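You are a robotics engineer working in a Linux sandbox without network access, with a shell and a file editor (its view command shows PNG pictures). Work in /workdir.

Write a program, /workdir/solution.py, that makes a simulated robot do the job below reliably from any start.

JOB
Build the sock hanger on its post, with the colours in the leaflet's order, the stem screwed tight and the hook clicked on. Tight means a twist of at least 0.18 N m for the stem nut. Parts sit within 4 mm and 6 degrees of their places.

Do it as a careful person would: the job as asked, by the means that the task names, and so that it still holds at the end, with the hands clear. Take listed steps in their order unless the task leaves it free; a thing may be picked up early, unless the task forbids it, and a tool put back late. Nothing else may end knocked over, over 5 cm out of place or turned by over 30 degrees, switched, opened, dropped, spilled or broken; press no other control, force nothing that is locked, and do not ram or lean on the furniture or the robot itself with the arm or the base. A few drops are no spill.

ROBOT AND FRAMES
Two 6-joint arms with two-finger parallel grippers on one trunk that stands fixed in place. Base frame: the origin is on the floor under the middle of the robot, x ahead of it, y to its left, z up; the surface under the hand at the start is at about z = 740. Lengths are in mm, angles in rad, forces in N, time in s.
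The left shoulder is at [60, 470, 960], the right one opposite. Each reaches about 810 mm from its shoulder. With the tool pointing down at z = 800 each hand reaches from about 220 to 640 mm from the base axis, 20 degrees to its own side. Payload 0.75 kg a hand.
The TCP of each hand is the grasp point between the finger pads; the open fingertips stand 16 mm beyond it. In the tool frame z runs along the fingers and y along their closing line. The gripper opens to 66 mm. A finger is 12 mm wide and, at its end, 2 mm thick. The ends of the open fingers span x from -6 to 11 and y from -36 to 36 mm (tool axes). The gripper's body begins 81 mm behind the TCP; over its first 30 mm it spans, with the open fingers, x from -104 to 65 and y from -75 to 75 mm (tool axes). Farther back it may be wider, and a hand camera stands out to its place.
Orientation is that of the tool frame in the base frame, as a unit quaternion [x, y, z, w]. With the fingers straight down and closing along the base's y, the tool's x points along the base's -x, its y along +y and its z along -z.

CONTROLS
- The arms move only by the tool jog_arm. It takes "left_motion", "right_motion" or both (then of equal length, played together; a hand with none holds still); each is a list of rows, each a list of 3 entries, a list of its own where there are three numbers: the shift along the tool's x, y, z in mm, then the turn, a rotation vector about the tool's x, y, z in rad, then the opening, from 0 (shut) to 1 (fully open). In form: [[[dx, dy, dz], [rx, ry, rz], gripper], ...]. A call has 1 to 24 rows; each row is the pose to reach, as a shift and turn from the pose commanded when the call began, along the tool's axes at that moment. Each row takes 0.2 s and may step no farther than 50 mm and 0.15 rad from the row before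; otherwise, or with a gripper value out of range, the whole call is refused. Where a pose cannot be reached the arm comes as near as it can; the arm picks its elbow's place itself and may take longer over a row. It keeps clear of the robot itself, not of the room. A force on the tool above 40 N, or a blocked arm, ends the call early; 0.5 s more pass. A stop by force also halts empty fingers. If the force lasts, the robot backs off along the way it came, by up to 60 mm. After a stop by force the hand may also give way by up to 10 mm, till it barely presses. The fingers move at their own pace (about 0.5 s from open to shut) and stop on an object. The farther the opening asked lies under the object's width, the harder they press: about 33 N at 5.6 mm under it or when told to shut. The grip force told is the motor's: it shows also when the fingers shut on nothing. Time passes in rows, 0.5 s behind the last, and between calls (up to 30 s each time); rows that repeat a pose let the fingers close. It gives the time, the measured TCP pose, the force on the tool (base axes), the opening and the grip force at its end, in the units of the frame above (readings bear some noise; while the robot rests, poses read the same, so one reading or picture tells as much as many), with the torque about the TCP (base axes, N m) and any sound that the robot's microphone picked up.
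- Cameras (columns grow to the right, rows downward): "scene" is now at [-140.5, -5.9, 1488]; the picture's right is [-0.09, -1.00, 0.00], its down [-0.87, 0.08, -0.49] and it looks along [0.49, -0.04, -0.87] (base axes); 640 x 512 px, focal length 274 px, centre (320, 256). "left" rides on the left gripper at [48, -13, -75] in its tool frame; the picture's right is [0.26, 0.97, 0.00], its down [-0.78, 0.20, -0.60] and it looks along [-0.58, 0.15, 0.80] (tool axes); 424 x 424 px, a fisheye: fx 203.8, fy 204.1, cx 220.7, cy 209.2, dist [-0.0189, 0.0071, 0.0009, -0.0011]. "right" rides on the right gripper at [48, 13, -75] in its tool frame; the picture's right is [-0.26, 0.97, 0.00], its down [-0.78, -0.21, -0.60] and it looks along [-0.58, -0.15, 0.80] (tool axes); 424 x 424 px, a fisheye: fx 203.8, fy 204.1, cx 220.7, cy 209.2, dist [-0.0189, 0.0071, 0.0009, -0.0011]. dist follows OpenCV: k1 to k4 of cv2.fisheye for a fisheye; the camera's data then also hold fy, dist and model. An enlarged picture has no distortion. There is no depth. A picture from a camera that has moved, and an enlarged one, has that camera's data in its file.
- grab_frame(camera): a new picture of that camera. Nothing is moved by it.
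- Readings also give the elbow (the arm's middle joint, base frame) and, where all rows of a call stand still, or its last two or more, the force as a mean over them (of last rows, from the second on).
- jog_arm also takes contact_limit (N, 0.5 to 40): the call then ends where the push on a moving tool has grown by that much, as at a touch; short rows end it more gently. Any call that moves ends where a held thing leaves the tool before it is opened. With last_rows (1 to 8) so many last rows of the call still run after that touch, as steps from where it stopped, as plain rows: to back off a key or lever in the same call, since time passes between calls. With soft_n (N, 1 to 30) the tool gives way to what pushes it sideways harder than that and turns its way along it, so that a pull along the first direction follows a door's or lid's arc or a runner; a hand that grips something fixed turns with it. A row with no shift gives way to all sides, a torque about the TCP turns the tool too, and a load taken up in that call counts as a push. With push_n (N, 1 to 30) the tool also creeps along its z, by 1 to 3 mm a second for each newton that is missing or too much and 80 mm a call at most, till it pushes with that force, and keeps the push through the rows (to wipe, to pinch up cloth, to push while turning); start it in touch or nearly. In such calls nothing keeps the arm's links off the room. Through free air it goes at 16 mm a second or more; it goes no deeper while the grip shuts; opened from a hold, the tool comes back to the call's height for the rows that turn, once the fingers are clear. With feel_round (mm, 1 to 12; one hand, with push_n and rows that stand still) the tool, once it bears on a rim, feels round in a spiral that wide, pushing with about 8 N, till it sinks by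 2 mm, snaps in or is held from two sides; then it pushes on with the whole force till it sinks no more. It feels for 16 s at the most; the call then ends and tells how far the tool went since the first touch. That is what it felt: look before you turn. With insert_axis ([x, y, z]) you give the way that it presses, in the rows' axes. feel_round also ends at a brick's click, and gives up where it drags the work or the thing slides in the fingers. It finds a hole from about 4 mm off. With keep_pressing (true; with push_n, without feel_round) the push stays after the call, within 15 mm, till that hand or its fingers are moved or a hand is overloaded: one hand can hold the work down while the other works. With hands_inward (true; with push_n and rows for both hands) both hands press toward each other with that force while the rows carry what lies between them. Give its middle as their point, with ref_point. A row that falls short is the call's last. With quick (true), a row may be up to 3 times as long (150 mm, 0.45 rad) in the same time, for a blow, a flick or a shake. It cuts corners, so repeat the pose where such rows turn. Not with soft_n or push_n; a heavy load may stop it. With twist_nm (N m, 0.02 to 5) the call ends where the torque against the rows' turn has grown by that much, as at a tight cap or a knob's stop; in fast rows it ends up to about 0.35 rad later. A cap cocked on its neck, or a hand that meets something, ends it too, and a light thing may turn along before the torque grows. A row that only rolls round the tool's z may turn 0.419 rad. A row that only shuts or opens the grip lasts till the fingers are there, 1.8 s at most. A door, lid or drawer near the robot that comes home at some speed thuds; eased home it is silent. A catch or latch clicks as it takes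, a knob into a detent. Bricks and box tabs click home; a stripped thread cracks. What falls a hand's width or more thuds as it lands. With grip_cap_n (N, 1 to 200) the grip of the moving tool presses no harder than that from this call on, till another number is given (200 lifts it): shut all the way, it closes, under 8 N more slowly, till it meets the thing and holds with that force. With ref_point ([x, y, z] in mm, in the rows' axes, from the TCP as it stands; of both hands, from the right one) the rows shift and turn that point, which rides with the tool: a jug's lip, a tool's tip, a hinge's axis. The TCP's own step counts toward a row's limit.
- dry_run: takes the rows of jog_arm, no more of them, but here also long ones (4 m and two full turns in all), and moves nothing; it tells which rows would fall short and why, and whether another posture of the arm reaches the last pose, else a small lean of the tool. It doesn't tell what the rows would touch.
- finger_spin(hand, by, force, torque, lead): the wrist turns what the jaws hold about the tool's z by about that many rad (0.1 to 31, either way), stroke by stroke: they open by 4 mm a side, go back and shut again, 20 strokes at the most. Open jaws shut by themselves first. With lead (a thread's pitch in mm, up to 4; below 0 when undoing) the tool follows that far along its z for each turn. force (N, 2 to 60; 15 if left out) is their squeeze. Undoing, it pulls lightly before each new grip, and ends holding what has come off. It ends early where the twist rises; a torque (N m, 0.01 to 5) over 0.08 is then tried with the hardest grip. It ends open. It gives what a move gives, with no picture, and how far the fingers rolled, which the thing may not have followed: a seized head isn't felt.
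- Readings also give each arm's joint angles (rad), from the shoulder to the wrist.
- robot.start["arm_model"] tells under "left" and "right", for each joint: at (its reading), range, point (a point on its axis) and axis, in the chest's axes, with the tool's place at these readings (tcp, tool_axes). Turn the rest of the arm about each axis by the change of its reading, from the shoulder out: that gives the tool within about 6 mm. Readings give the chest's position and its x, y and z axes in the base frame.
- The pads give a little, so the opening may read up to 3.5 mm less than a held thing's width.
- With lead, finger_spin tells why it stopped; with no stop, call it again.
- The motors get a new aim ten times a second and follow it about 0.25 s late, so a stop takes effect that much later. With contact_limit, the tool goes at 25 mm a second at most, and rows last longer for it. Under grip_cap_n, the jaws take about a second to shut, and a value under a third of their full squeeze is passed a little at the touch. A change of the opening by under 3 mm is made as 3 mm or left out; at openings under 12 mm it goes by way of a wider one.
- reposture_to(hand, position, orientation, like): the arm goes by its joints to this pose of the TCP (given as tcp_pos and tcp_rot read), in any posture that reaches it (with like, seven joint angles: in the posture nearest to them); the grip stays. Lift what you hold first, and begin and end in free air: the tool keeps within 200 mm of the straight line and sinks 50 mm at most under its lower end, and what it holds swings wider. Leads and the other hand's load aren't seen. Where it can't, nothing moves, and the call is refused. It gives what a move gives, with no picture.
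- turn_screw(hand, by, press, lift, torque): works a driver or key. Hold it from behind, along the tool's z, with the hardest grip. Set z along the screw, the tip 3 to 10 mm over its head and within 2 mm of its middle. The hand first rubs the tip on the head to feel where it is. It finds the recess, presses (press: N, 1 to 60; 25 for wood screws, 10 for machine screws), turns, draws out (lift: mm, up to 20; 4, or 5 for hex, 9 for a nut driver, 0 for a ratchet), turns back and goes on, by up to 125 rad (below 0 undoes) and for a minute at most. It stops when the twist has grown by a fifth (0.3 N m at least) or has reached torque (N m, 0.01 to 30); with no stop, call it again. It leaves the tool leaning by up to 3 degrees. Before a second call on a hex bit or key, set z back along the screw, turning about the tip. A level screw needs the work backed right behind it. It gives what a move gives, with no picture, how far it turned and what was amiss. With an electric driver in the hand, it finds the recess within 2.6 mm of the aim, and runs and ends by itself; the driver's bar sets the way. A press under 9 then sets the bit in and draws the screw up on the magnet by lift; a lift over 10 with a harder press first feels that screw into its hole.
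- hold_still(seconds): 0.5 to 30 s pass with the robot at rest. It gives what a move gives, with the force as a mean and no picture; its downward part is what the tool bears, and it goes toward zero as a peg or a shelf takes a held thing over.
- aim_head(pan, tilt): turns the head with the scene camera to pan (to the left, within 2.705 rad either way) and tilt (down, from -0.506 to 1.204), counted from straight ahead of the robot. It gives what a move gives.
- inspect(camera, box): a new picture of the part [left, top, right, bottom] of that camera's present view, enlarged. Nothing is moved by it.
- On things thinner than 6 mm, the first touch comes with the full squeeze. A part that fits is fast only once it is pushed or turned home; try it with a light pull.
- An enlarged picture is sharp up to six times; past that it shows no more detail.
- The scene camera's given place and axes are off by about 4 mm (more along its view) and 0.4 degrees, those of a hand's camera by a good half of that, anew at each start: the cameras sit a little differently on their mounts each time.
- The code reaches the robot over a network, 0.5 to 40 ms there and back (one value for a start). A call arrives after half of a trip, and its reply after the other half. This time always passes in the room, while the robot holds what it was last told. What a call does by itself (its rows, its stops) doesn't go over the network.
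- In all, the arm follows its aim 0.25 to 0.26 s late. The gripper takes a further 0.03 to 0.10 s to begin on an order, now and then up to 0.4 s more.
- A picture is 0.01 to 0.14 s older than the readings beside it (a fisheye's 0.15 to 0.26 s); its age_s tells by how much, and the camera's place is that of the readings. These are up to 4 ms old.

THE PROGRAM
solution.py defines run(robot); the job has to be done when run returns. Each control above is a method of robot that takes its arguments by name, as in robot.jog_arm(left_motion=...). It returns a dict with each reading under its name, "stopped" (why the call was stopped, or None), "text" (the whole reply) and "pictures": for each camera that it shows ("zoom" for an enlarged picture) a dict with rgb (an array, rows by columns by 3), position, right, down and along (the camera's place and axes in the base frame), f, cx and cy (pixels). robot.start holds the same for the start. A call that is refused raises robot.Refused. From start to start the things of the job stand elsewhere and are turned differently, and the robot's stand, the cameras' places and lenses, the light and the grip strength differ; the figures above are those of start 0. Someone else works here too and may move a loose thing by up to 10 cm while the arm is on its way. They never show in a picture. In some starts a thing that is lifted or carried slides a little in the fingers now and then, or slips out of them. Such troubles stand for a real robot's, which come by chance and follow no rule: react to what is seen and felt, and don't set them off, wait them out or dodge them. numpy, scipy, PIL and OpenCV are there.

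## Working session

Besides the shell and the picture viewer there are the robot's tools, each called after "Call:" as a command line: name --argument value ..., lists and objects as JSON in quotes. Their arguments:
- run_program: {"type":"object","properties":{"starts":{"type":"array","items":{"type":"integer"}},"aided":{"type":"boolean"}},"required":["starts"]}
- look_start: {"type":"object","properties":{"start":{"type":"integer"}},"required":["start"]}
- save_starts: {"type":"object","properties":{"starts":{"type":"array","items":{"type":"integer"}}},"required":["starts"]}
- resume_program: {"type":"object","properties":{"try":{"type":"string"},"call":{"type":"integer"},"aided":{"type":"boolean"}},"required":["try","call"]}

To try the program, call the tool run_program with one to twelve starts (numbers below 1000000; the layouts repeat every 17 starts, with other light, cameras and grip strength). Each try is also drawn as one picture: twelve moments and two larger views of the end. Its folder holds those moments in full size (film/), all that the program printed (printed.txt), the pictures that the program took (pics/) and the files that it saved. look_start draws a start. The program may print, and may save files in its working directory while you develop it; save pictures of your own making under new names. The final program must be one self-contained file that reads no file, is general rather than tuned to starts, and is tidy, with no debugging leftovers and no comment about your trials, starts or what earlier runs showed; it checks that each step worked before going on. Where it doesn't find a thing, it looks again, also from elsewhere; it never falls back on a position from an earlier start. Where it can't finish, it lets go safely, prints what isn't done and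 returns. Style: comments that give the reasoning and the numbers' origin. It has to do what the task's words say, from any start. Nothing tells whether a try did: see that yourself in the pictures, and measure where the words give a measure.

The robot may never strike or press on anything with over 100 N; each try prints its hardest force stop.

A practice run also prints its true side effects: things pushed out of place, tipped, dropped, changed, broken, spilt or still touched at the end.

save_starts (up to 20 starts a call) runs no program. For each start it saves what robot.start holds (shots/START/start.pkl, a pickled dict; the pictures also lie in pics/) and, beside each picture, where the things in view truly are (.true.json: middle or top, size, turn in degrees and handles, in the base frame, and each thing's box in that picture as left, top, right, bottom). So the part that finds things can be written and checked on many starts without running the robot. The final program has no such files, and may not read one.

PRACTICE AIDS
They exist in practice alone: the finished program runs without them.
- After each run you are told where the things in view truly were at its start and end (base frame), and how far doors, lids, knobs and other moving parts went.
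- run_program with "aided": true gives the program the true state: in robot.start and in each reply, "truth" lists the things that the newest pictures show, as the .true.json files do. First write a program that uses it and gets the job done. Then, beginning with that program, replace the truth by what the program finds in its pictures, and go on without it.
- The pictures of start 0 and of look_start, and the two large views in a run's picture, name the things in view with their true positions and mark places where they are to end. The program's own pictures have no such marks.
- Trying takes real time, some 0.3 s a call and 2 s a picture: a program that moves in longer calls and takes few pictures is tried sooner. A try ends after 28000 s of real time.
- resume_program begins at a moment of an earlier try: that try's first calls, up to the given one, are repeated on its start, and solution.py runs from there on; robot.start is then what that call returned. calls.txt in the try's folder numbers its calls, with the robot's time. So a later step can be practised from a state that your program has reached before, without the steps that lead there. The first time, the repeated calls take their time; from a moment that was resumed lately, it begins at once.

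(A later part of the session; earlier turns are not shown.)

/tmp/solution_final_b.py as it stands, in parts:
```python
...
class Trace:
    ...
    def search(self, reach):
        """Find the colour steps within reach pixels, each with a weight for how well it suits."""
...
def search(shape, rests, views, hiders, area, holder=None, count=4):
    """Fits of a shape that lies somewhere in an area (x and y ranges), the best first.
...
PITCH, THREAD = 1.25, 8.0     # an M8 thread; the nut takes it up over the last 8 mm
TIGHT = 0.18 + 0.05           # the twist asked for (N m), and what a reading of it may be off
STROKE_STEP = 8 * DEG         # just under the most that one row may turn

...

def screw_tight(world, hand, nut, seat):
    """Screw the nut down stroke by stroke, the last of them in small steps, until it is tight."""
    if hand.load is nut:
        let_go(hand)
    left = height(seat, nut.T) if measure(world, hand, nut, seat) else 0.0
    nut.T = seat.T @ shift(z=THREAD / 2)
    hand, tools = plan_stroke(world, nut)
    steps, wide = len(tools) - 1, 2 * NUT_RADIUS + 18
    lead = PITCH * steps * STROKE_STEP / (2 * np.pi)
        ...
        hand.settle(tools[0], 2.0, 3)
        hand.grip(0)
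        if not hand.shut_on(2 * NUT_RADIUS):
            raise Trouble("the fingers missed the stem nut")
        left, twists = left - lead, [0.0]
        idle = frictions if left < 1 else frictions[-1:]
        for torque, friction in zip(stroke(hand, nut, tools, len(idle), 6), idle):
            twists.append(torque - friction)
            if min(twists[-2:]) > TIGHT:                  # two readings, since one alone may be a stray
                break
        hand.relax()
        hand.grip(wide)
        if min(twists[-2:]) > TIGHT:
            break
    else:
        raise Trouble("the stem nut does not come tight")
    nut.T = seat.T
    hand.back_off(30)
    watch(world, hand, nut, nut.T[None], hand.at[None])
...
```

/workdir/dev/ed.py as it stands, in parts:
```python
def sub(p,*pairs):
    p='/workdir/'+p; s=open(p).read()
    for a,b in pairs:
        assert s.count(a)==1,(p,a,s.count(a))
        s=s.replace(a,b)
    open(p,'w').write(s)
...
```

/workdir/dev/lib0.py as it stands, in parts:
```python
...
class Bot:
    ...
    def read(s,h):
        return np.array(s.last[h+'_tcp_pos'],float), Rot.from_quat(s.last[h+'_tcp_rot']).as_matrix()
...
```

Call:
run_program --starts '[388,389,390,391,392,393,394,395,396,397,398,399]'

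```text
start 388: the program ran to its end; ended at 1516 s after 1045 calls; force stops 0; side effects: none; picture: runs/049_start388/film.png
truly, at the start (base frame, mm): blue peg arm middle [472.0, 195.0, 785.0], turned -6.0 degrees; green peg arm middle [470.0, -251.0, 785.0], turned -1.0 degrees; yellow peg arm middle [481.0, 283.0, 785.0], turned -6.0 degrees; pink peg arm middle [469.0, -339.0, 785.0], turned -1.0 degrees; blue peg arm middle [471.0, -207.0, 785.0], turned -1.0 degrees; green peg arm middle [476.0, 239.0, 785.0], turned -6.0 degrees; yellow peg arm middle [469.0, -295.0, 785.0], turned -1.0 degrees; pink peg arm middle [467.0, 152.0, 785.0], turned -6.0 degrees; locking disc middle [368.0, -6.0, 749.0], turned 137.0 degrees; stem nut middle [324.0, -228.0, 754.0], turned 34.0 degrees; swivel hook middle [575.0, -275.0, 751.0], turned -128.0 degrees; arm rack middle [444.0, -273.0, 774.0], turned -91.0 degrees; eight-sided hub middle [480.0, -50.0, 831.0], turned -90.0 degrees; arm rack middle [449.0, 220.0, 774.0], turned -96.0 degrees; peg board middle [639.0, -275.0, 751.0], turned -91.0 degrees
truly, at the end (base frame, mm): blue peg arm middle [479.0, 46.0, 799.0], turned 90.0 degrees; green peg arm middle [547.0, -119.0, 799.0], turned -45.0 degrees; yellow peg arm middle [383.0, -50.0, 799.0], turned 180.0 degrees; pink peg arm middle [412.0, -118.0, 799.0], turned -135.0 degrees; blue peg arm middle [480.0, -147.0, 799.0], turned -90.0 degrees; green peg arm middle [412.0, 18.0, 799.0], turned 135.0 degrees; yellow peg arm middle [576.0, -51.0, 799.0], turned 0.0 degrees; pink peg arm middle [548.0, 18.0, 799.0], turned 45.0 degrees; locking disc middle [479.0, -51.0, 846.0], turned -178.0 degrees; stem nut middle [480.0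, -50.0, 888.0], turned 163.0 degrees; swivel hook middle [480.0, -50.0, 952.0], turned 149.0 degrees; arm rack middle [448.0, -272.0, 774.0], turned -91.0 degrees; arm rack middle [449.0, 222.0, 774.0], turned -98.0 degrees
The stem nut is down, and tightened with 0.35 N m.
The sock hanger is built.

start 389: the program ran to its end; ended at 1510 s after 1080 calls; force stops 0; side effects: none; picture: runs/049_start389/film.png
truly, at the start (base frame, mm): blue peg arm middle [420.0, 268.0, 785.0], turned -1.0 degrees; green peg arm middle [468.0, -358.0, 785.0], turned 8.0 degrees; yellow peg arm middle [421.0, 356.0, 785.0], turned -1.0 degrees; pink peg arm middle [481.0, -445.0, 785.0], turned 8.0 degrees; blue peg arm middle [462.0, -314.0, 785.0], turned 8.0 degrees; green peg arm middle [421.0, 312.0, 785.0], turned -1.0 degrees; yellow peg arm middle [474.0, -401.0, 785.0], turned 8.0 degrees; pink peg arm middle [419.0, 224.0, 785.0], turned -1.0 degrees; locking disc middle [562.0, 304.0, 749.0], turned 172.0 degrees; stem nut middle [624.0, -209.0, 754.0], turned 54.0 degrees; swivel hook middle [712.0, -383.0, 747.0], turned -1.0 degrees; arm rack middle [395.0, 291.0, 774.0], turned -91.0 degrees; eight-sided hub middle [530.0, -50.0, 831.0], turned -90.0 degrees; arm rack middle [446.0, -383.0, 774.0], turned -82.0 degrees
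truly, at the end (base frame, mm): blue peg arm middle [531.0, 46.0, 799.0], turned 89.0 degrees; green peg arm middle [597.0, -119.0, 799.0], turned -46.0 degrees; yellow peg arm middle [626.0, -51.0, 799.0], turned -1.0 degrees; pink peg arm middle [461.0, -117.0, 799.0], turned -136.0 degrees; blue peg arm middle [529.0, -146.0, 799.0], turned -91.0 degrees; green peg arm middle [463.0, 19.0, 799.0], turned 134.0 degrees; yellow peg arm middle [434.0, -48.0, 799.0], turned 179.0 degrees; pink peg arm middle [599.0, 17.0, 799.0], turned 44.0 degrees; locking disc middle [530.0, -50.0, 846.0], turned -174.0 degrees; stem nut middle [530.0, -50.0, 888.0], turned 90.0 degrees; swivel hook middle [530.0, -50.0, 952.0], turned 161.0 degrees; arm rack middle [452.0, -380.0, 774.0], turned -82.0 degrees; arm rack middle [401.0, 288.0, 774.0], turned -91.0 degrees; peg board middle [618.0, -325.0, 751.0], turned -105.0 degrees
The stem nut is down, and tightened with 0.56 N m.
The sock hanger is built.

start 390: the program ran to its end; ended at 1440 s after 1012 calls; force stops 0; side effects: none; picture: runs/049_start390/film.png
truly, at the start (base frame, mm): blue peg arm middle [470.0, 233.0, 785.0], turned -15.0 degrees; green peg arm middle [403.0, -395.0, 785.0], turned -36.0 degrees; yellow peg arm middle [493.0, 318.0, 785.0], turned -15.0 degrees; pink peg arm middle [351.0, -466.0, 785.0], turned -36.0 degrees; blue peg arm middle [430.0, -360.0, 785.0], turned -36.0 degrees; green peg arm middle [482.0, 275.0, 785.0], turned -15.0 degrees; yellow peg arm middle [377.0, -431.0, 785.0], turned -36.0 degrees; pink peg arm middle [459.0, 190.0, 785.0], turned -15.0 degrees; locking disc middle [682.0, 247.0, 749.0], turned 77.0 degrees; stem nut middle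 [446.0, -135.0, 754.0], turned -37.0 degrees; swivel hook middle [579.0, -188.0, 747.0], turned 2.0 degrees; eight-sided hub middle [480.0, -50.0, 831.0], turned -90.0 degrees; arm rack middle [370.0, -398.0, 774.0], turned -126.0 degrees; peg board middle [565.0, -360.0, 751.0], turned -90.0 degrees
truly, at the end (base frame, mm): blue peg arm middle [481.0, 46.0, 799.0], turned 90.0 degrees; green peg arm middle [548.0, -119.0, 799.0], turned -45.0 degrees; yellow peg arm middle [384.0, -49.0, 799.0], turned 179.0 degrees; pink peg arm middle [412.0, -117.0, 799.0], turned -135.0 degrees; blue peg arm middle [480.0, -146.0, 799.0], turned -90.0 degrees; green peg arm middle [413.0, 19.0, 799.0], turned 135.0 degrees; yellow peg arm middle [577.0, -51.0, 799.0], turned 0.0 degrees; pink peg arm middle [549.0, 18.0, 799.0], turned 45.0 degrees; locking disc middle [480.0, -50.0, 846.0], turned -1.0 degrees; stem nut middle [480.0, -50.0, 888.0], turned -126.0 degrees; swivel hook middle [480.0, -50.0, 952.0], turned 89.0 degrees; arm rack middle [375.0, -399.0, 774.0], turned -126.0 degrees; arm rack middle [454.0, 259.0, 774.0], turned -105.0 degrees; peg board middle [565.0, -360.0, 751.0], turned -90.0 degrees
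The stem nut is down, and tightened with 0.30 N m.
The sock hanger is built.

start 391: the program ran to its end; ended at 1624 s after 1121 calls; force stops 0; side effects: none; picture: runs/049_start391/film.png
truly, at the start (base frame, mm): blue peg arm middle [375.0, 234.0, 785.0], turned -5.0 degrees; green peg arm middle [382.0, -327.0, 785.0], turned -5.0 degrees; yellow peg arm middle [383.0, 322.0, 785.0], turned -5.0 degrees; pink peg arm middle [374.0, -415.0, 785.0], turned -5.0 degrees; blue peg arm middle [386.0, -283.0, 785.0], turned -5.0 degrees; green peg arm middle [379.0, 278.0, 785.0], turned -5.0 degrees; yellow peg arm middle [378.0, -371.0, 785.0], turned -5.0 degrees; pink peg arm middle [372.0, 190.0, 785.0], turned -5.0 degrees; locking disc middle [576.0, 58.0, 749.0], turned -144.0 degrees; stem nut middle [301.0, -145.0, 754.0], turned 4.0 degrees; swivel hook middle [652.0, -121.0, 747.0], turned -64.0 degrees; eight-sided hub middle [430.0, 0.0, 831.0], turned -90.0 degrees; arm rack middle [352.0, 258.0, 774.0], turned -95.0 degrees; arm rack middle [355.0, -347.0, 774.0], turned -95.0 degrees; peg board middle [515.0, -310.0, 751.0], turned -90.0 degrees
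truly, at the end (base frame, mm): blue peg arm middle [433.0, 96.0, 799.0], turned 88.0 degrees; green peg arm middle [496.0, -70.0, 799.0], turned -47.0 degrees; yellow peg arm middle [334.0, 2.0, 799.0], turned 178.0 degrees; pink peg arm middle [500.0, 66.0, 799.0], turned 43.0 degrees; blue peg arm middle [427.0, -96.0, 799.0], turned -92.0 degrees; green peg arm middle [364.0, 70.0, 799.0], turned 133.0 degrees; yellow peg arm middle [526.0, -3.0, 799.0], turned -2.0 degrees; pink peg arm middle [360.0, -66.0, 799.0], turned -137.0 degrees; locking disc middle [430.0, 0.0, 846.0], turned -131.0 degrees; stem nut middle [430.0, 0.0, 888.0], turned -99.0 degrees; swivel hook middle [430.0, 0.0, 952.0], turned 101.0 degrees; arm rack middle [360.0, -343.0, 774.0], turned -95.0 degrees; arm rack middle [355.0, 254.0, 774.0], turned -94.0 degrees; peg board middle [515.0, -310.0, 751.0], turned -90.0 degrees
The stem nut is down, and tightened with 0.37 N m.
Trying again, since the hook has slid in the fingers.
The sock hanger is built.

start 392: the program ran to its end; ended at 1581 s after 1071 calls; force stops 0; side effects: none; picture: runs/049_start392/film.png
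truly, at the start (base frame, mm): blue peg arm middle [354.0, 268.0, 785.0], turned 1.0 degrees; green peg arm middle [380.0, -337.0, 785.0], turned 31.0 degrees; yellow peg arm middle [354.0, 356.0, 785.0], turned 1.0 degrees; pink peg arm middle [424.0, -413.0, 785.0], turned 31.0 degrees; blue peg arm middle [357.0, -299.0, 785.0], turned 31.0 degrees; green peg arm middle [354.0, 312.0, 785.0], turned 1.0 degrees; yellow peg arm middle [402.0, -375.0, 785.0], turned 31.0 degrees; pink peg arm middle [355.0, 224.0, 785.0], turned 1.0 degrees; locking disc middle [524.0, 317.0, 749.0], turned 51.0 degrees; stem nut middle [318.0, -123.0, 754.0], turned -171.0 degrees; swivel hook middle [553.0, -116.0, 747.0], turned -89.0 degrees; arm rack middle [329.0, 290.0, 774.0], turned -89.0 degrees; eight-sided hub middle [480.0, 0.0, 831.0], turned -90.0 degrees; arm rack middle [369.0, -369.0, 774.0], turned -59.0 degrees
truly, at the end (base frame, mm): blue peg arm middle [483.0, 96.0, 799.0], turned 89.0 degrees; green peg arm middle [546.0, -70.0, 799.0], turned -46.0 degrees; yellow peg arm middle [576.0, -3.0, 799.0], turned -1.0 degrees; pink peg arm middle [410.0, -66.0, 799.0], turned -137.0 degrees; blue peg arm middle [478.0, -96.0, 799.0], turned -92.0 degrees; green peg arm middle [414.0, 70.0, 799.0], turned 134.0 degrees; yellow peg arm middle [384.0, 3.0, 799.0], turned 179.0 degrees; pink peg arm middle [550.0, 66.0, 799.0], turned 44.0 degrees; locking disc middle [481.0, 0.0, 846.0], turned -98.0 degrees; stem nut middle [480.0, 0.0, 888.0], turned -112.0 degrees; swivel hook middle [480.0, 0.0, 952.0], turned 90.0 degrees; arm rack middle [375.0, -367.0, 774.0], turned -60.0 degrees; arm rack middle [332.0, 289.0, 774.0], turned -89.0 degrees; peg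 board middle [565.0, -310.0, 751.0], turned -90.0 degrees
Trying again, since the green peg arm has slid in the fingers.
Trying again, since the right arm was stopped: stopped in row 7 (right hand): the held thing left the tool; the commanded pose is now the measured one.
The stem nut is down, and tightened with 0.53 N m.
The sock hanger is built.

start 393: the program ran to its end; ended at 1381 s after 975 calls; force stops 0; side effects: none; picture: runs/049_start393/film.png
truly, at the start (base frame, mm): blue peg arm middle [337.0, 134.0, 785.0], turned -1.0 degrees; green peg arm middle [350.0, -435.0, 785.0], turned 15.0 degrees; yellow peg arm middle [340.0, 221.0, 785.0], turned -1.0 degrees; pink peg arm middle [373.0, -520.0, 785.0], turned 15.0 degrees; blue peg arm middle [339.0, -392.0, 785.0], turned 15.0 degrees; green peg arm middle [338.0, 177.0, 785.0], turned -1.0 degrees; yellow peg arm middle [361.0, -477.0, 785.0], turned 15.0 degrees; pink peg arm middle [336.0, 89.0, 785.0], turned -1.0 degrees; locking disc middle [566.0, 158.0, 749.0], turned 89.0 degrees; stem nut middle [293.0, -272.0, 754.0], turned 0.0 degrees; swivel hook middle [520.0, -223.0, 749.0], turned 39.0 degrees; arm rack middle [312.0, 156.0, 774.0], turned -91.0 degrees; eight-sided hub middle [430.0, -100.0, 831.0], turned -90.0 degrees; arm rack middle [331.0, -462.0, 774.0], turned -75.0 degrees; peg board middle [509.0, -330.0, 751.0], turned -102.0 degrees
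truly, at the end (base frame, mm): blue peg arm middle [433.0, -4.0, 799.0], turned 88.0 degrees; green peg arm middle [496.0, -170.0, 799.0], turned -47.0 degrees; yellow peg arm middle [526.0, -103.0, 799.0], turned -2.0 degrees; pink peg arm middle [360.0, -166.0, 799.0], turned -137.0 degrees; blue peg arm middle [428.0, -196.0, 799.0], turned -92.0 degrees; green peg arm middle [364.0, -30.0, 799.0], turned 133.0 degrees; yellow peg arm middle [334.0, -97.0, 799.0], turned 178.0 degrees; pink peg arm middle [500.0, -34.0, 799.0], turned 43.0 degrees; locking disc middle [430.0, -99.0, 846.0], turned 75.0 degrees; stem nut middle [430.0, -100.0, 888.0], turned 178.0 degrees; swivel hook middle [430.0, -100.0, 952.0], turned 90.0 degrees; arm rack middle [339.0, -460.0, 774.0], turned -76.0 degrees; peg board middle [509.0, -330.0, 751.0], turned -102.0 degrees; arm rack middle [314.0, 158.0, 774.0], turned -92.0 degrees; eight-sided hub middle [430.0, -100.0, 831.0], turned -92.0 degrees
The stem nut is down, and tightened with 0.45 N m.
Trying again, since the hook has slid in the fingers.
The sock hanger is built.

start 394: the program ran to its end; ended at 1593 s after 1115 calls; force stops 0; side effects: none; picture: runs/049_start394/film.png
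truly, at the start (base frame, mm): blue peg arm middle [510.0, 304.0, 785.0], turned 36.0 degrees; green peg arm middle [474.0, -286.0, 785.0], turned -3.0 degrees; yellow peg arm middle [458.0, 375.0, 785.0], turned 36.0 degrees; pink peg arm middle [470.0, -374.0, 785.0], turned -3.0 degrees; blue peg arm middle [477.0, -242.0, 785.0], turned -3.0 degrees; green peg arm middle [484.0, 339.0, 785.0], turned 36.0 degrees; yellow peg arm middle [472.0, -330.0, 785.0], turned -3.0 degrees; pink peg arm middle [536.0, 268.0, 785.0], turned 36.0 degrees; locking disc middle [386.0, -39.0, 749.0], turned 41.0 degrees; stem nut middle [725.0, -416.0, 754.0], turned 66.0 degrees; swivel hook middle [522.0, -158.0, 747.0], turned -103.0 degrees; arm rack middle [448.0, -306.0, 774.0], turned -93.0 degrees; eight-sided hub middle [530.0, -50.0, 831.0], turned -90.0 degrees; arm rack middle [476.0, 306.0, 774.0], turned -54.0 degrees
truly, at the end (base frame, mm): blue peg arm middle [531.0, 46.0, 799.0], turned 89.0 degrees; green peg arm middle [597.0, -119.0, 799.0], turned -46.0 degrees; yellow peg arm middle [626.0, -52.0, 799.0], turned -1.0 degrees; pink peg arm middle [461.0, -118.0, 799.0], turned -136.0 degrees; blue peg arm middle [529.0, -147.0, 799.0], turned -91.0 degrees; green peg arm middle [463.0, 19.0, 799.0], turned 134.0 degrees; yellow peg arm middle [433.0, -49.0, 799.0], turned 179.0 degrees; pink peg arm middle [599.0, 17.0, 799.0], turned 44.0 degrees; locking disc middle [529.0, -50.0, 846.0], turned 65.0 degrees; stem nut middle [530.0, -50.0, 888.0], turned 143.0 degrees; swivel hook middle [530.0, -50.0, 952.0], turned 70.0 degrees; arm rack middle [453.0, -307.0, 774.0], turned -93.0 degrees; arm rack middle [480.0, 307.0, 774.0], turned -54.0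 degrees
The stem nut is down, and tightened with 0.66 N m.
The sock hanger is built.

start 395: the program ran to its end; ended at 1417 s after 969 calls; force stops 0; side effects: none; picture: runs/049_start395/film.png
truly, at the start (base frame, mm): blue peg arm middle [417.0, 259.0, 785.0], turned 4.0 degrees; green peg arm middle [363.0, -227.0, 785.0], turned 15.0 degrees; yellow peg arm middle [411.0, 347.0, 785.0], turned 4.0 degrees; pink peg arm middle [387.0, -312.0, 785.0], turned 15.0 degrees; blue peg arm middle [352.0, -184.0, 785.0], turned 15.0 degrees; green peg arm middle [414.0, 303.0, 785.0], turned 4.0 degrees; yellow peg arm middle [375.0, -269.0, 785.0], turned 15.0 degrees; pink peg arm middle [420.0, 215.0, 785.0], turned 4.0 degrees; locking disc middle [563.0, 191.0, 749.0], turned 75.0 degrees; stem nut middle [406.0, -121.0, 754.0], turned 173.0 degrees; swivel hook middle [532.0, -397.0, 747.0], turned 134.0 degrees; arm rack middle [344.0, -255.0, 774.0], turned -75.0 degrees; eight-sided hub middle [480.0, 50.0, 831.0], turned -90.0 degrees; peg board middle [565.0, -260.0, 751.0], turned -90.0 degrees; arm rack middle [390.0, 279.0, 774.0], turned -86.0 degrees
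truly, at the end (base frame, mm): blue peg arm middle [483.0, 146.0, 799.0], turned 88.0 degrees; green peg arm middle [546.0, -20.0, 799.0], turned -46.0 degrees; yellow peg arm middle [576.0, 48.0, 799.0], turned -2.0 degrees; pink peg arm middle [410.0, -16.0, 799.0], turned -137.0 degrees; blue peg arm middle [477.0, -46.0, 799.0], turned -92.0 degrees; green peg arm middle [414.0, 120.0, 799.0], turned 133.0 degrees; yellow peg arm middle [384.0, 52.0, 799.0], turned 178.0 degrees; pink peg arm middle [550.0, 116.0, 799.0], turned 44.0 degrees; locking disc middle [480.0, 51.0, 846.0], turned -16.0 degrees; stem nut middle [480.0, 50.0, 888.0], turned -108.0 degrees; swivel hook middle [480.0, 50.0, 952.0], turned 110.0 degrees; arm rack middle [395.0, 288.0, 774.0], turned -85.0 degrees; arm rack middle [349.0, -250.0, 774.0], turned -74.0 degrees; peg board middle [565.0, -260.0, 751.0], turned -90.0 degrees
The stem nut is down, and tightened with 0.37 N m.
The sock hanger is built.

start 396: the program ran to its end; ended at 1626 s after 1171 calls; force stops 0; side effects: none; picture: runs/049_start396/film.png
truly, at the start (base frame, mm): blue peg arm middle [440.0, 337.0, 785.0], turned -25.0 degrees; green peg arm middle [408.0, -252.0, 785.0], turned -3.0 degrees; yellow peg arm middle [478.0, 416.0, 785.0], turned -25.0 degrees; pink peg arm middle [403.0, -340.0, 785.0], turned -3.0 degrees; blue peg arm middle [411.0, -208.0, 785.0], turned -3.0 degrees; green peg arm middle [459.0, 377.0, 785.0], turned -25.0 degrees; yellow peg arm middle [405.0, -296.0, 785.0], turned -3.0 degrees; pink peg arm middle [421.0, 297.0, 785.0], turned -25.0 degrees; locking disc middle [590.0, 183.0, 749.0], turned 163.0 degrees; stem nut middle [637.0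, -377.0, 754.0], turned -96.0 degrees; swivel hook middle [481.0, -127.0, 747.0], turned 91.0 degrees; arm rack middle [426.0, 368.0, 774.0], turned -115.0 degrees; eight-sided hub middle [530.0, 50.0, 831.0], turned -90.0 degrees; arm rack middle [381.0, -273.0, 774.0], turned -93.0 degrees
truly, at the end (base frame, mm): blue peg arm middle [532.0, 146.0, 799.0], turned 89.0 degrees; green peg arm middle [597.0, -19.0, 799.0], turned -46.0 degrees; yellow peg arm middle [434.0, 51.0, 799.0], turned 179.0 degrees; pink peg arm middle [461.0, -17.0, 799.0], turned -136.0 degrees; blue peg arm middle [528.0, -46.0, 799.0], turned -91.0 degrees; green peg arm middle [463.0, 119.0, 799.0], turned 134.0 degrees; yellow peg arm middle [626.0, 48.0, 799.0], turned -1.0 degrees; pink peg arm middle [599.0, 117.0, 799.0], turned 44.0 degrees; locking disc middle [531.0, 50.0, 846.0], turned 157.0 degrees; stem nut middle [530.0, 50.0, 888.0], turned -91.0 degrees; swivel hook middle [530.0, 50.0, 952.0], turned 150.0 degrees; arm rack middle [433.0, 365.0, 774.0], turned -116.0 degrees; arm rack middle [385.0, -273.0, 774.0], turned -93.0 degrees; peg board middle [615.0, -260.0, 751.0], turned -90.0 degrees
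The stem nut is down, and tightened with 0.38 N m.
Trying again, since the hook has slid in the fingers.
The sock hanger is built.

start 397: the program ran to its end; ended at 1483 s after 1033 calls; force stops 0; side effects: none; picture: runs/049_start397/film.png
truly, at the start (base frame, mm): blue peg arm middle [416.0, 215.0, 785.0], turned -6.0 degrees; green peg arm middle [415.0, -342.0, 785.0], turned -5.0 degrees; yellow peg arm middle [425.0, 302.0, 785.0], turned -6.0 degrees; pink peg arm middle [407.0, -430.0, 785.0], turned -5.0 degrees; blue peg arm middle [419.0, -298.0, 785.0], turned -5.0 degrees; green peg arm middle [421.0, 258.0, 785.0], turned -6.0 degrees; yellow peg arm middle [411.0, -386.0, 785.0], turned -5.0 degrees; pink peg arm middle [412.0, 171.0, 785.0], turned -6.0 degrees; locking disc middle [612.0, 243.0, 749.0], turned 113.0 degrees; stem nut middle [484.0, -156.0, 754.0], turned 3.0 degrees; swivel hook middle [609.0, -213.0, 747.0], turned 80.0 degrees; eight-sided hub middle [480.0, 0.0, 831.0], turned -90.0 degrees; arm rack middle [388.0, -362.0, 774.0], turned -95.0 degrees; arm rack middle [393.0, 239.0, 774.0], turned -96.0 degrees
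truly, at the end (base frame, mm): blue peg arm middle [483.0, 96.0, 799.0], turned 88.0 degrees; green peg arm middle [546.0, -70.0, 799.0], turned -47.0 degrees; yellow peg arm middle [576.0, -3.0, 799.0], turned -2.0 degrees; pink peg arm middle [410.0, -66.0, 799.0], turned -137.0 degrees; blue peg arm middle [477.0, -96.0, 799.0], turned -92.0 degrees; green peg arm middle [414.0, 70.0, 799.0], turned 133.0 degrees; yellow peg arm middle [384.0, 3.0, 799.0], turned 178.0 degrees; pink peg arm middle [550.0, 66.0, 799.0], turned 43.0 degrees; locking disc middle [480.0, 0.0, 846.0], turned 175.0 degrees; stem nut middle [480.0, 0.0, 888.0], turned -101.0 degrees; swivel hook middle [480.0, 0.0, 952.0], turned 90.0 degrees; arm rack middle [394.0, -360.0, 774.0], turned -95.0 degrees; arm rack middle [395.0, 254.0, 774.0], turned -95.0 degrees; peg board middle [645.0, -338.0, 751.0], turned -57.0 degrees
The stem nut is down, and tightened with 0.41 N m.
The sock hanger is built.

start 398: the program ran to its end; ended at 1519 s after 1022 calls; force stops 0; side effects: none; picture: runs/049_start398/film.png
truly, at the start (base frame, mm): blue peg arm middle [446.0, 342.0, 785.0], turned 22.0 degrees; green peg arm middle [367.0, -246.0, 785.0], turned 10.0 degrees; yellow peg arm middle [413.0, 423.0, 785.0], turned 22.0 degrees; pink peg arm middle [382.0, -332.0, 785.0], turned 10.0 degrees; blue peg arm middle [359.0, -202.0, 785.0], turned 10.0 degrees; green peg arm middle [429.0, 382.0, 785.0], turned 22.0 degrees; yellow peg arm middle [375.0, -289.0, 785.0], turned 10.0 degrees; pink peg arm middle [463.0, 301.0, 785.0], turned 22.0 degrees; locking disc middle [596.0, 165.0, 749.0], turned -121.0 degrees; stem nut middle [614.0, -59.0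, 754.0], turned 161.0 degrees; swivel hook middle [532.0, -313.0, 753.0], turned -39.0 degrees; arm rack middle [346.0, -272.0, 774.0], turned -80.0 degrees; eight-sided hub middle [480.0, 50.0, 831.0], turned -90.0 degrees; arm rack middle [414.0, 352.0, 774.0], turned -68.0 degrees; peg board middle [582.0, -232.0, 751.0], turned -108.0 degrees
truly, at the end (base frame, mm): blue peg arm middle [483.0, 146.0, 799.0], turned 88.0 degrees; green peg arm middle [546.0, -20.0, 799.0], turned -47.0 degrees; yellow peg arm middle [576.0, 47.0, 799.0], turned -2.0 degrees; pink peg arm middle [410.0, -16.0, 799.0], turned -137.0 degrees; blue peg arm middle [477.0, -46.0, 799.0], turned -92.0 degrees; green peg arm middle [414.0, 120.0, 799.0], turned 133.0 degrees; yellow peg arm middle [384.0, 52.0, 799.0], turned 178.0 degrees; pink peg arm middle [550.0, 116.0, 799.0], turned 43.0 degrees; locking disc middle [481.0, 49.0, 846.0], turned 152.0 degrees; stem nut middle [480.0, 50.0, 888.0], turned -114.0 degrees; swivel hook middle [480.0, 50.0, 952.0], turned 110.0 degrees; arm rack middle [422.0, 351.0, 774.0], turned -67.0 degrees; arm rack middle [350.0, -266.0, 774.0], turned -81.0 degrees; peg board middle [582.0, -232.0, 751.0], turned -108.0 degrees
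The stem nut is down, and tightened with 0.54 N m.
The sock hanger is built.

start 399: the program ran to its end; ended at 1486 s after 1061 calls; force stops 0; side effects: none; picture: runs/049_start399/film.png
truly, at the start (base frame, mm): blue peg arm middle [443.0, 234.0, 785.0], turned 3.0 degrees; green peg arm middle [442.0, -320.0, 785.0], turned 20.0 degrees; yellow peg arm middle [438.0, 322.0, 785.0], turned 3.0 degrees; pink peg arm middle [472.0, -403.0, 785.0], turned 20.0 degrees; blue peg arm middle [427.0, -279.0, 785.0], turned 20.0 degrees; green peg arm middle [441.0, 278.0, 785.0], turned 3.0 degrees; yellow peg arm middle [457.0, -361.0, 785.0], turned 20.0 degrees; pink peg arm middle [446.0, 190.0, 785.0], turned 3.0 degrees; locking disc middle [717.0, 341.0, 749.0], turned -150.0 degrees; stem nut middle [647.0, 73.0, 754.0], turned -157.0 degrees; swivel hook middle [483.0, -215.0, 747.0], turned -117.0 degrees; arm rack middle [416.0, 255.0, 774.0], turned -87.0 degrees; eight-sided hub middle [530.0, 0.0, 831.0], turned -90.0 degrees; arm rack middle [426.0, -349.0, 774.0], turned -70.0 degrees
truly, at the end (base frame, mm): blue peg arm middle [533.0, 96.0, 799.0], turned 89.0 degrees; green peg arm middle [597.0, -69.0, 799.0], turned -46.0 degrees; yellow peg arm middle [626.0, -2.0, 799.0], turned -1.0 degrees; pink peg arm middle [460.0, -66.0, 799.0], turned -136.0 degrees; blue peg arm middle [528.0, -96.0, 799.0], turned -91.0 degrees; green peg arm middle [463.0, 69.0, 799.0], turned 134.0 degrees; yellow peg arm middle [434.0, 2.0, 799.0], turned 179.0 degrees; pink peg arm middle [600.0, 66.0, 799.0], turned 44.0 degrees; locking disc middle [529.0, 0.0, 846.0], turned 120.0 degrees; stem nut middle [530.0, 0.0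, 888.0], turned 85.0 degrees; swivel hook middle [530.0, 0.0, 952.0], turned 160.0 degrees; arm rack middle [431.0, -347.0, 774.0], turned -69.0 degrees; arm rack middle [424.0, 249.0, 774.0], turned -87.0 degrees; peg board middle [615.0, -310.0, 751.0], turned -90.0 degrees
The stem nut is down, and tightened with 0.25 N m.
The sock hanger is built.
```

View /workdir/runs/049_start392/film.png

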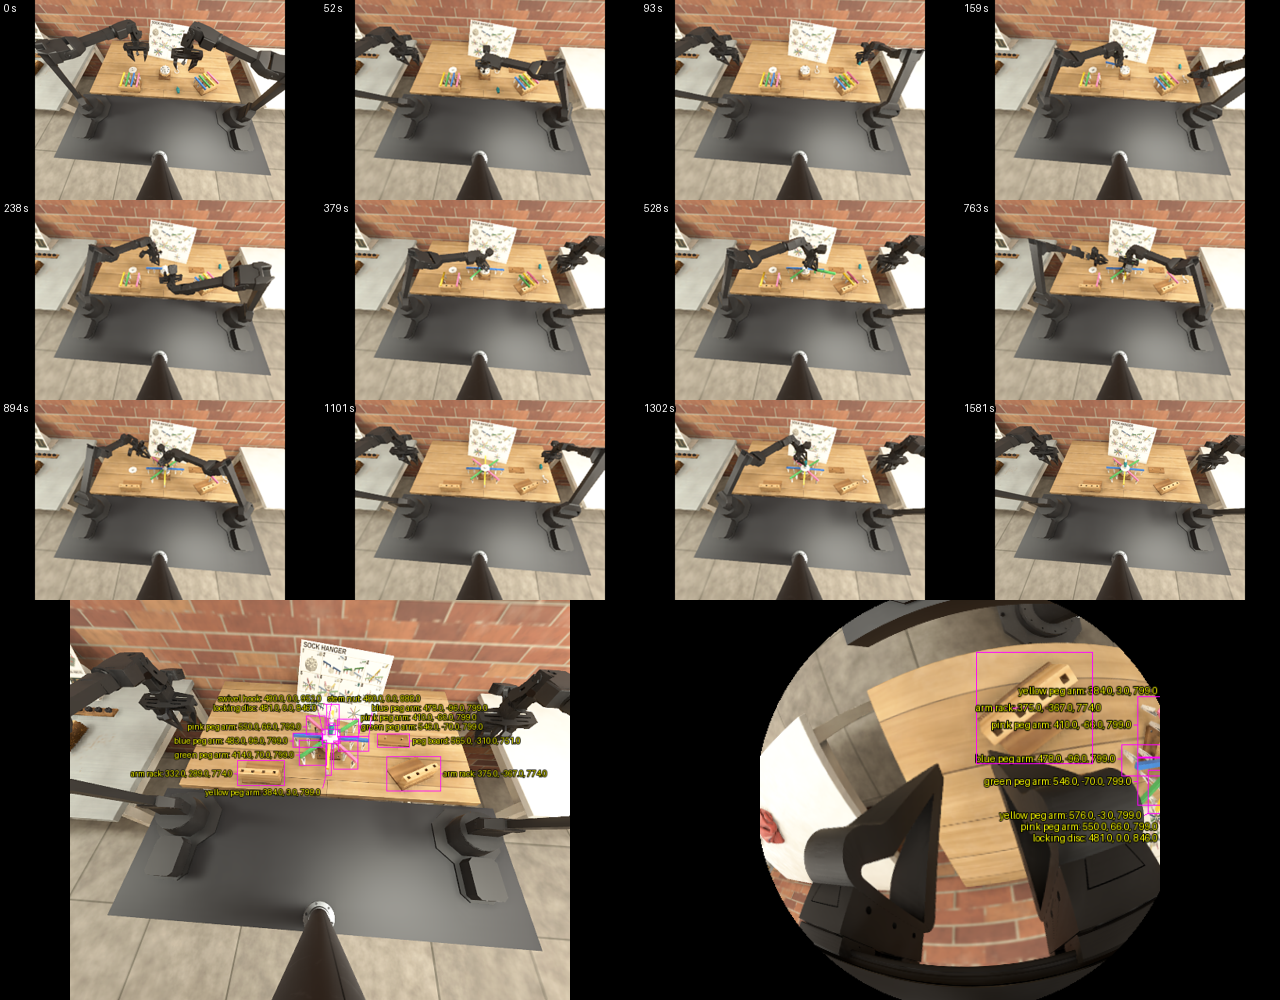

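```bash
cd /workdir && ls runs/049_start399 runs/049_start399/film && cat runs/049_start399/printed.txt && grep -n "left the tool\|thud\|snap" runs/049_start392/calls.txt | cut -c1-250; sed -n '930,1010p' runs/049_start399/calls.txt | cut -c1-200; grep -h "twists" runs/048_*/say.txt | tail -12 | cut -c1-260
```

```text
runs/049_start399:
calls.txt
film
film.png
pics
printed.txt
solution.py

runs/049_start399/film:
00_0s.png
01_53s.png
02_89s.png
03_150s.png
04_234s.png
05_332s.png
06_520s.png
07_679s.png
08_843s.png
09_1041s.png
10_1222s.png
11_1486s.png
The stem nut is down, and tightened with 0.25 N m.
The sock hanger is built.
930 1338.8 s jog_arm
931 1339.5 s jog_arm
932 1340.3 s jog_arm
933 1341.1 s jog_arm
934 1341.9 s jog_arm
935 1342.6 s jog_arm
936 1343.4 s jog_arm
937 1344.7 s jog_arm
938 1348.0 s jog_arm
939 1349.3 s jog_arm
940 1350.2 s jog_arm
941 1350.9 s jog_arm
942 1351.7 s jog_arm
943 1352.4 s jog_arm
944 1353.2 s jog_arm
945 1353.9 s jog_arm
946 1354.6 s jog_arm
947 1355.6 s jog_arm
948 1356.3 s jog_arm
949 1357.1 s jog_arm
950 1357.8 s jog_arm
951 1358.7 s jog_arm
952 1359.4 s jog_arm
953 1360.8 s jog_arm
954 1363.9 s jog_arm
955 1364.7 s reposture_to
956 1366.0 s jog_arm
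957 1366.8 s jog_arm
958 1367.5 s jog_arm
959 1368.5 s jog_arm
960 1369.2 s jog_arm
961 1370.0 s jog_arm
962 1370.7 s jog_arm
963 1371.5 s jog_arm
964 1372.2 s jog_arm
965 1373.0 s jog_arm
966 1373.7 s jog_arm
967 1374.5 s jog_arm
968 1375.2 s jog_arm
969 1375.9 s jog_arm
970 1377.5 s jog_arm
971 1380.5 s jog_arm
972 1381.2 s reposture_to
973 1383.1 s jog_arm
974 1383.8 s jog_arm
975 1384.6 s jog_arm
976 1385.3 s jog_arm
977 1386.1 s jog_arm
978 1386.8 s jog_arm
979 1387.6 s jog_arm
980 1388.3 s jog_arm
981 1389.1 s jog_arm
982 1389.8 s jog_arm
983 1390.7 s jog_arm
984 1391.4 s jog_arm
985 1392.2 s jog_arm
986 1392.9 s jog_arm
987 1395.1 s jog_arm
988 1398.0 s jog_arm
989 1398.8 s reposture_to
990 1399.5 s reposture_to
991 1400.3 s reposture_to
992 1401.6 s jog_arm
993 1402.4 s jog_arm
994 1403.1 s jog_arm
995 1403.8 s jog_arm
996 1404.6 s jog_arm
997 1405.4 s jog_arm
998 1406.3 s jog_arm
999 1407.0 s jog_arm
1000 1408.4 s jog_arm
1001 1410.1 s jog_arm
1002 1411.5 s dry_run
1003 1415.5 s jog_arm
1004 1416.5 s hold_still
1005 1416.5 s inspect
1006 1416.6 s inspect
1007 1417.9 s dry_run
1008 1421.5 s jog_arm
1009 1421.5 s inspect
1010 1421.6 s dry_run
1180   twists 5.2 [0.05] 26.1 [-0.64  0.09  0.48] [ 1.33  2.03 -1.08] [-15.9, 11.3, 4.5]
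1192   twists 4.7 [-0.02] 26.1 [-0.3  -0.19 -0.07] [ 0.96  1.91 -1.46] [-14.5, 11.3, 4.9]
1205   twists 4.1 [0.] 26.1 [-0.72  0.45 -0.23] [ 1.06  2.01 -1.63] [-14.8, 12.3, 4.4]
1218   twists 3.6 [-0.01] 26.4 [-0.65 -0.3  -0.91] [ 1.29  2.07 -1.97] [-14.6, 12.7, 5.1]
1230   twists 3.1 [0.] 26.4 [-0.91 -0.07 -0.77] [ 1.3   2.13 -2.17] [-15.1, 12.8, 5.2]
1242   twists 2.6 [0.04] 26.4 [-1.36  0.33 -0.23] [ 1.21  2.15 -1.53] [-15.7, 11.5, 4.8]
1255   twists 2.0 [0.01] 26.4 [-0.29 -0.7  -0.73] [ 0.79  1.99 -2.32] [-14.6, 10.6, 3.7]
1267   twists 1.5 [-0.03] 26.4 [-0.7  -0.22 -0.02] [ 1.11  2.06 -1.38] [-16.0, 13.1, 5.4]
1290   twists 1.0 [ 0.02  0.02  0.06  0.05  0.05  0.1   0.07  0.04  0.04  0.05  0.04  0.02 -0.01  0.05  0.1   0.02  0.08 -0.02  0.02] 26.4 [-1.47 -0.12 -0.33] [ 1.29  2.59 -1.7 ] [-14.5, 11.8, 3.9]
1313   twists 0.5 [0.04 0.01 0.01 0.06 0.06 0.04 0.09 0.03 0.07 0.05 0.06 0.02 0.04 0.08 0.06 0.04 0.02 0.04 0.  ] 26.4 [ 0.31 -0.03  0.17] [ 0.7   1.44 -1.43] [-16.2, 11.7, 3.1]
1335   twists -0.1 [ 0.04  0.02  0.02 -0.01  0.07  0.06  0.02  0.08  0.08  0.1   0.03 -0.01  0.01  0.07  0.07  0.08  0.03 -0.01  0.  ] 26.1 [-0.85 -0.37  0.17] [ 1.43  1.73 -1.15] [-16.1, 12.9, 4.9]
1347   twists -0.6 [0.1  0.02 0.04 0.09 0.23 0.43] 26.1 [ 0.41 -0.39 -0.2 ] [-1.47  0.32 -0.67] [11.4, -13.8, 5.0]
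```

```bash
cd /workdir && cmp solution.py /tmp/solution_final_b.py && cmp solution.py runs/049_start399/solution.py && cat > solution.py <<'E'
import numpy as np
from scipy.spatial.transform import Rotation
def run(robot):
    r = robot.start
    side = min(("left", "right"), key=lambda s: np.hypot(r[s + "_tcp_pos"][0] - 530, r[s + "_tcp_pos"][1]))
    def show(tag, r):
        R = Rotation.from_quat(r[side + "_tcp_rot"]).as_matrix()
        print(tag, side, "torque z", r[side + "_wrist_torque"][2], "width", r[side + "_grip_width"],
              "tool heading %.1f" % np.degrees(np.arctan2(R[1, 1], R[0, 1])), r.get("stopped"))
        return R
    R = show("at resume", r)
    for k in range(6):
        r = robot.jog_arm(**{side + "_motion": [[[0, 0, 0], (R.T @ [0, 0, -np.radians(8)]).tolist(), 0.0]]}, ref_point=[3, 0, 9])
        R = show("step %d" % k, r)
E
```

```text
(no output)
```

Call:
resume_program --try "049_start399" --call 998

```text
start 399: the program ran to its end; ended at 1411 s after 6 calls; force stops 0; side effects: sd stem is still touched; picture: runs/050_start399/film.png
truly, at the start (base frame, mm): blue peg arm middle [443.0, 234.0, 785.0], turned 3.0 degrees; green peg arm middle [442.0, -320.0, 785.0], turned 20.0 degrees; yellow peg arm middle [438.0, 322.0, 785.0], turned 3.0 degrees; pink peg arm middle [472.0, -403.0, 785.0], turned 20.0 degrees; blue peg arm middle [427.0, -279.0, 785.0], turned 20.0 degrees; green peg arm middle [441.0, 278.0, 785.0], turned 3.0 degrees; yellow peg arm middle [457.0, -361.0, 785.0], turned 20.0 degrees; pink peg arm middle [446.0, 190.0, 785.0], turned 3.0 degrees; locking disc middle [717.0, 341.0, 749.0], turned -150.0 degrees; stem nut middle [647.0, 73.0, 754.0], turned -157.0 degrees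; swivel hook middle [483.0, -215.0, 747.0], turned -117.0 degrees; arm rack middle [416.0, 255.0, 774.0], turned -87.0 degrees; eight-sided hub middle [530.0, 0.0, 831.0], turned -90.0 degrees; arm rack middle [426.0, -349.0, 774.0], turned -70.0 degrees
truly, at the end (base frame, mm): blue peg arm middle [533.0, 96.0, 799.0], turned 88.0 degrees; green peg arm middle [596.0, -70.0, 799.0], turned -47.0 degrees; yellow peg arm middle [626.0, -3.0, 799.0], turned -2.0 degrees; pink peg arm middle [460.0, -66.0, 799.0], turned -137.0 degrees; blue peg arm middle [527.0, -96.0, 799.0], turned -92.0 degrees; green peg arm middle [464.0, 70.0, 799.0], turned 133.0 degrees; yellow peg arm middle [434.0, 3.0, 799.0], turned 178.0 degrees; pink peg arm middle [600.0, 66.0, 799.0], turned 43.0 degrees; locking disc middle [529.0, 0.0, 846.0], turned 119.0 degrees; stem nut middle [530.0, 0.0, 888.0], turned 69.0 degrees; swivel hook middle [583.0, -536.0, 747.0], turned -96.0 degrees; eight-sided hub middle [530.0, 0.0, 831.0], turned -92.0 degrees; arm rack middle [431.0, -347.0, 774.0], turned -69.0 degrees; arm rack middle [424.0, 249.0, 774.0], turned -87.0 degrees; leaflet middle [870.0, -74.0, 873.0], turned -81.0 degrees; peg board middle [615.0, -310.0, 751.0], turned -90.0 degrees
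at resume left torque z 0.23 width 26.5 tool heading 47.6 None
step 0 left torque z 0.31 width 26.1 tool heading 39.7 None
step 1 left torque z 0.46 width 26.1 tool heading 32.7 None
step 2 left torque z 0.6 width 26.1 tool heading 25.3 None
step 3 left torque z 0.51 width 26.5 tool heading 17.2 None
step 4 left torque z 0.49 width 26.5 tool heading 9.7 None
step 5 left torque z 0.29 width 26.1 tool heading 1.0 None
```

```bash
cd /workdir && cp solution.py /tmp/probe_nut.py && cp /tmp/solution_final_b.py solution.py && cmp solution.py runs/049_start399/solution.py && echo restored
```

```text
restored
```

```bash
cd /workdir && python3 - <<'E'
import glob,re,numpy as np
base=[]
for f in sorted(glob.glob('runs/0[2-4]*/say.txt')):
    L=[np.array(re.search(r'twists \S+ \[([^\]]*)\]',l).group(1).split(),float) for l in open(f) if re.search(r'twists \S+ \[([^\]]*)\]',l)]
    if len(L)>3 and f[5:8]>='030':
        print(f[5:17], np.r_[L[-2][-3:]] if len(L[-1])<3 else '', L[-1][-7:]); base+= [x for l in L[:-2] if len(l)>5 for x in l]
print(np.mean(base),np.std(base),np.percentile(base,[50,95,99,99.9]),len(base))
E
grep -l -i "crack" runs/*/say.txt runs/*/printed.txt 2>/dev/null; grep -h "tightened" runs/0[34]*/printed.txt | awk '{print $(NF-2)}' | sort -n | tr '\n' ' '
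```

```text
030_start340  [ 0.05  0.02 -0.03  0.01  0.19  0.3   0.45]
030_start341 [0.11 0.11 0.22] [0.32 0.46]
030_start342  [ 0.06  0.04 -0.01  0.07  0.1   0.23  0.3 ]
030_start343  [0.06 0.06 0.03 0.09 0.18 0.25 0.36]
030_start346 [0.26] [0.48 0.7 ]
030_start348  [0.01 0.06 0.07 0.01 0.07 0.28 0.38]
036_start344 [0.24] [0.35 0.5 ]
036_start345 [0.05 0.09 0.28] [0.27 0.5 ]
036_start347  [0.08 0.05 0.09 0.12 0.21 0.32 0.44]
036_start350  [ 0.01 -0.02  0.05  0.11  0.21  0.33  0.26]
036_start351  [0.02 0.04 0.13 0.25 0.32]
036_start352  [0.03 0.06 0.04 0.11 0.2  0.36 0.35]
036_start353  [ 0.01 -0.01  0.02  0.03  0.12  0.25  0.46]
036_start354  [0.04 0.04 0.07 0.02 0.11 0.27 0.25]
036_start355 [0.44] [0.53 0.57]
036_start356  [ 0.02  0.09  0.02 -0.02  0.16  0.3   0.34]
038_start341 [0.34] [0.56 0.67]
038_start346 [0.05 0.2  0.43] [0.37 0.34]
039_start357 [0.69] [0.5  0.62]
039_start358  [0.21 0.43 0.46]
039_start359  [0.02 0.03 0.09 0.16 0.22 0.39 0.41]
039_start360 [0.09] [0.23 0.35]
039_start361  [0.08 0.04 0.   0.06 0.05 0.23 0.31]
039_start363 [0.35] [0.29 0.42]
039_start365  [0.03 0.04 0.08 0.27 0.23 0.39 0.48]
039_start366  [0.03 0.08 0.02 0.01 0.12 0.24 0.28]
039_start368 [0.19 0.41 0.22] [0.35 0.56]
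039_start369  [0.01 0.05 0.01 0.08 0.04 0.24 0.31]
039_start371 [0.47] [0.61 0.42]
044_start380 [0.27] [0.24 0.33]
044_start384  [0.13 0.28 0.55]
044_start385  [0.01 0.08 0.09 0.21 0.2  0.38 0.46]
048_start382  [0.08 0.09 0.02 0.11 0.16 0.26 0.45]
048_start385  [0.07 0.05 0.1  0.11 0.22 0.3  0.44]
048_start386  [0.03 0.07 0.09 0.15 0.21 0.42 0.63]
048_start387  [0.1  0.02 0.04 0.09 0.23 0.43]
0.03816666666666667 0.03963338940281989 [0.04    0.1     0.14    0.23044] 240
0.25 0.25 0.26 0.28 0.30 0.30 0.31 0.31 0.32 0.32 0.32 0.33 0.34 0.34 0.35 0.35 0.35 0.36 0.37 0.37 0.37 0.38 0.38 0.41 0.41 0.42 0.42 0.43 0.44 0.44 0.45 0.45 0.45 0.46 0.46 0.46 0.46 0.48 0.48 0.49 0.50 0.50 0.50 0.51 0.53 0.54 0.55 0.56 0.56 0.57 0.58 0.58 0.62 0.62 0.63 0.66 0.67 0.70 
```

```bash
cd /workdir && python3 - <<'E'
exec(open('/workdir/dev/ed.py').read())
sub('src/i_mounting.py',
('''def screw_tight(world, hand, nut, seat):''','''def tight(twists):
    """One reading may be a stray, so it takes two; and three, unless the last is twice what is asked for."""
    return min(twists[-2 if twists[-1] > 2 * TWIST else -3:]) > TWIST + TWIST_ERROR


def screw_tight(world, hand, nut, seat):'''),
('''TIGHT = 0.18 + 0.05           # the twist asked for (N m), and what a reading of it may be off
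''','''TWIST, TWIST_ERROR = 0.18, 0.05       # the twist asked for (N m), and what a reading of it may be off
'''),
('''            if min(twists[-2:]) > TIGHT:                  # two readings, since one alone may be a stray
''','''            if tight(twists):
'''),
('''        if min(twists[-2:]) > TIGHT:
            break
    else:''','''        if tight(twists):
            break
    else:'''))
E
python3 dev/build.py final && python3 dev/unused.py && cp solution.py /tmp/solution_final_c.py && diff /tmp/solution_final_b.py solution.py; python3 - <<'E'
import runpy
t=runpy.run_path('/workdir/solution.py')['tight']
for s in ([0,.5],[0,.24,.25],[0,.24,.25,.33],[0,.28,.55],[0,.1,.55],[0,.1,.24,.3],[0,.5,.3]): print(s,t(s))
E
```

```text
unused: ['_']
undefined: []
long lines 0 120
[]
2407c2407
< TIGHT = 0.18 + 0.05           # the twist asked for (N m), and what a reading of it may be off
---
> TWIST, TWIST_ERROR = 0.18, 0.05       # the twist asked for (N m), and what a reading of it may be off
2443a2444,2448
> def tight(twists):
>     """One reading may be a stray, so it takes two; and three, unless the last is twice what is asked for."""
>     return min(twists[-2 if twists[-1] > 2 * TWIST else -3:]) > TWIST + TWIST_ERROR
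> 
> 
2469c2474
<             if min(twists[-2:]) > TIGHT:                  # two readings, since one alone may be a stray
---
>             if tight(twists):
2473c2478
<         if min(twists[-2:]) > TIGHT:
---
>         if tight(twists):
[0, 0.5] False
[0, 0.24, 0.25] False
[0, 0.24, 0.25, 0.33] True
[0, 0.28, 0.55] True
[0, 0.1, 0.55] False
[0, 0.1, 0.24, 0.3] False
[0, 0.5, 0.3] False
```

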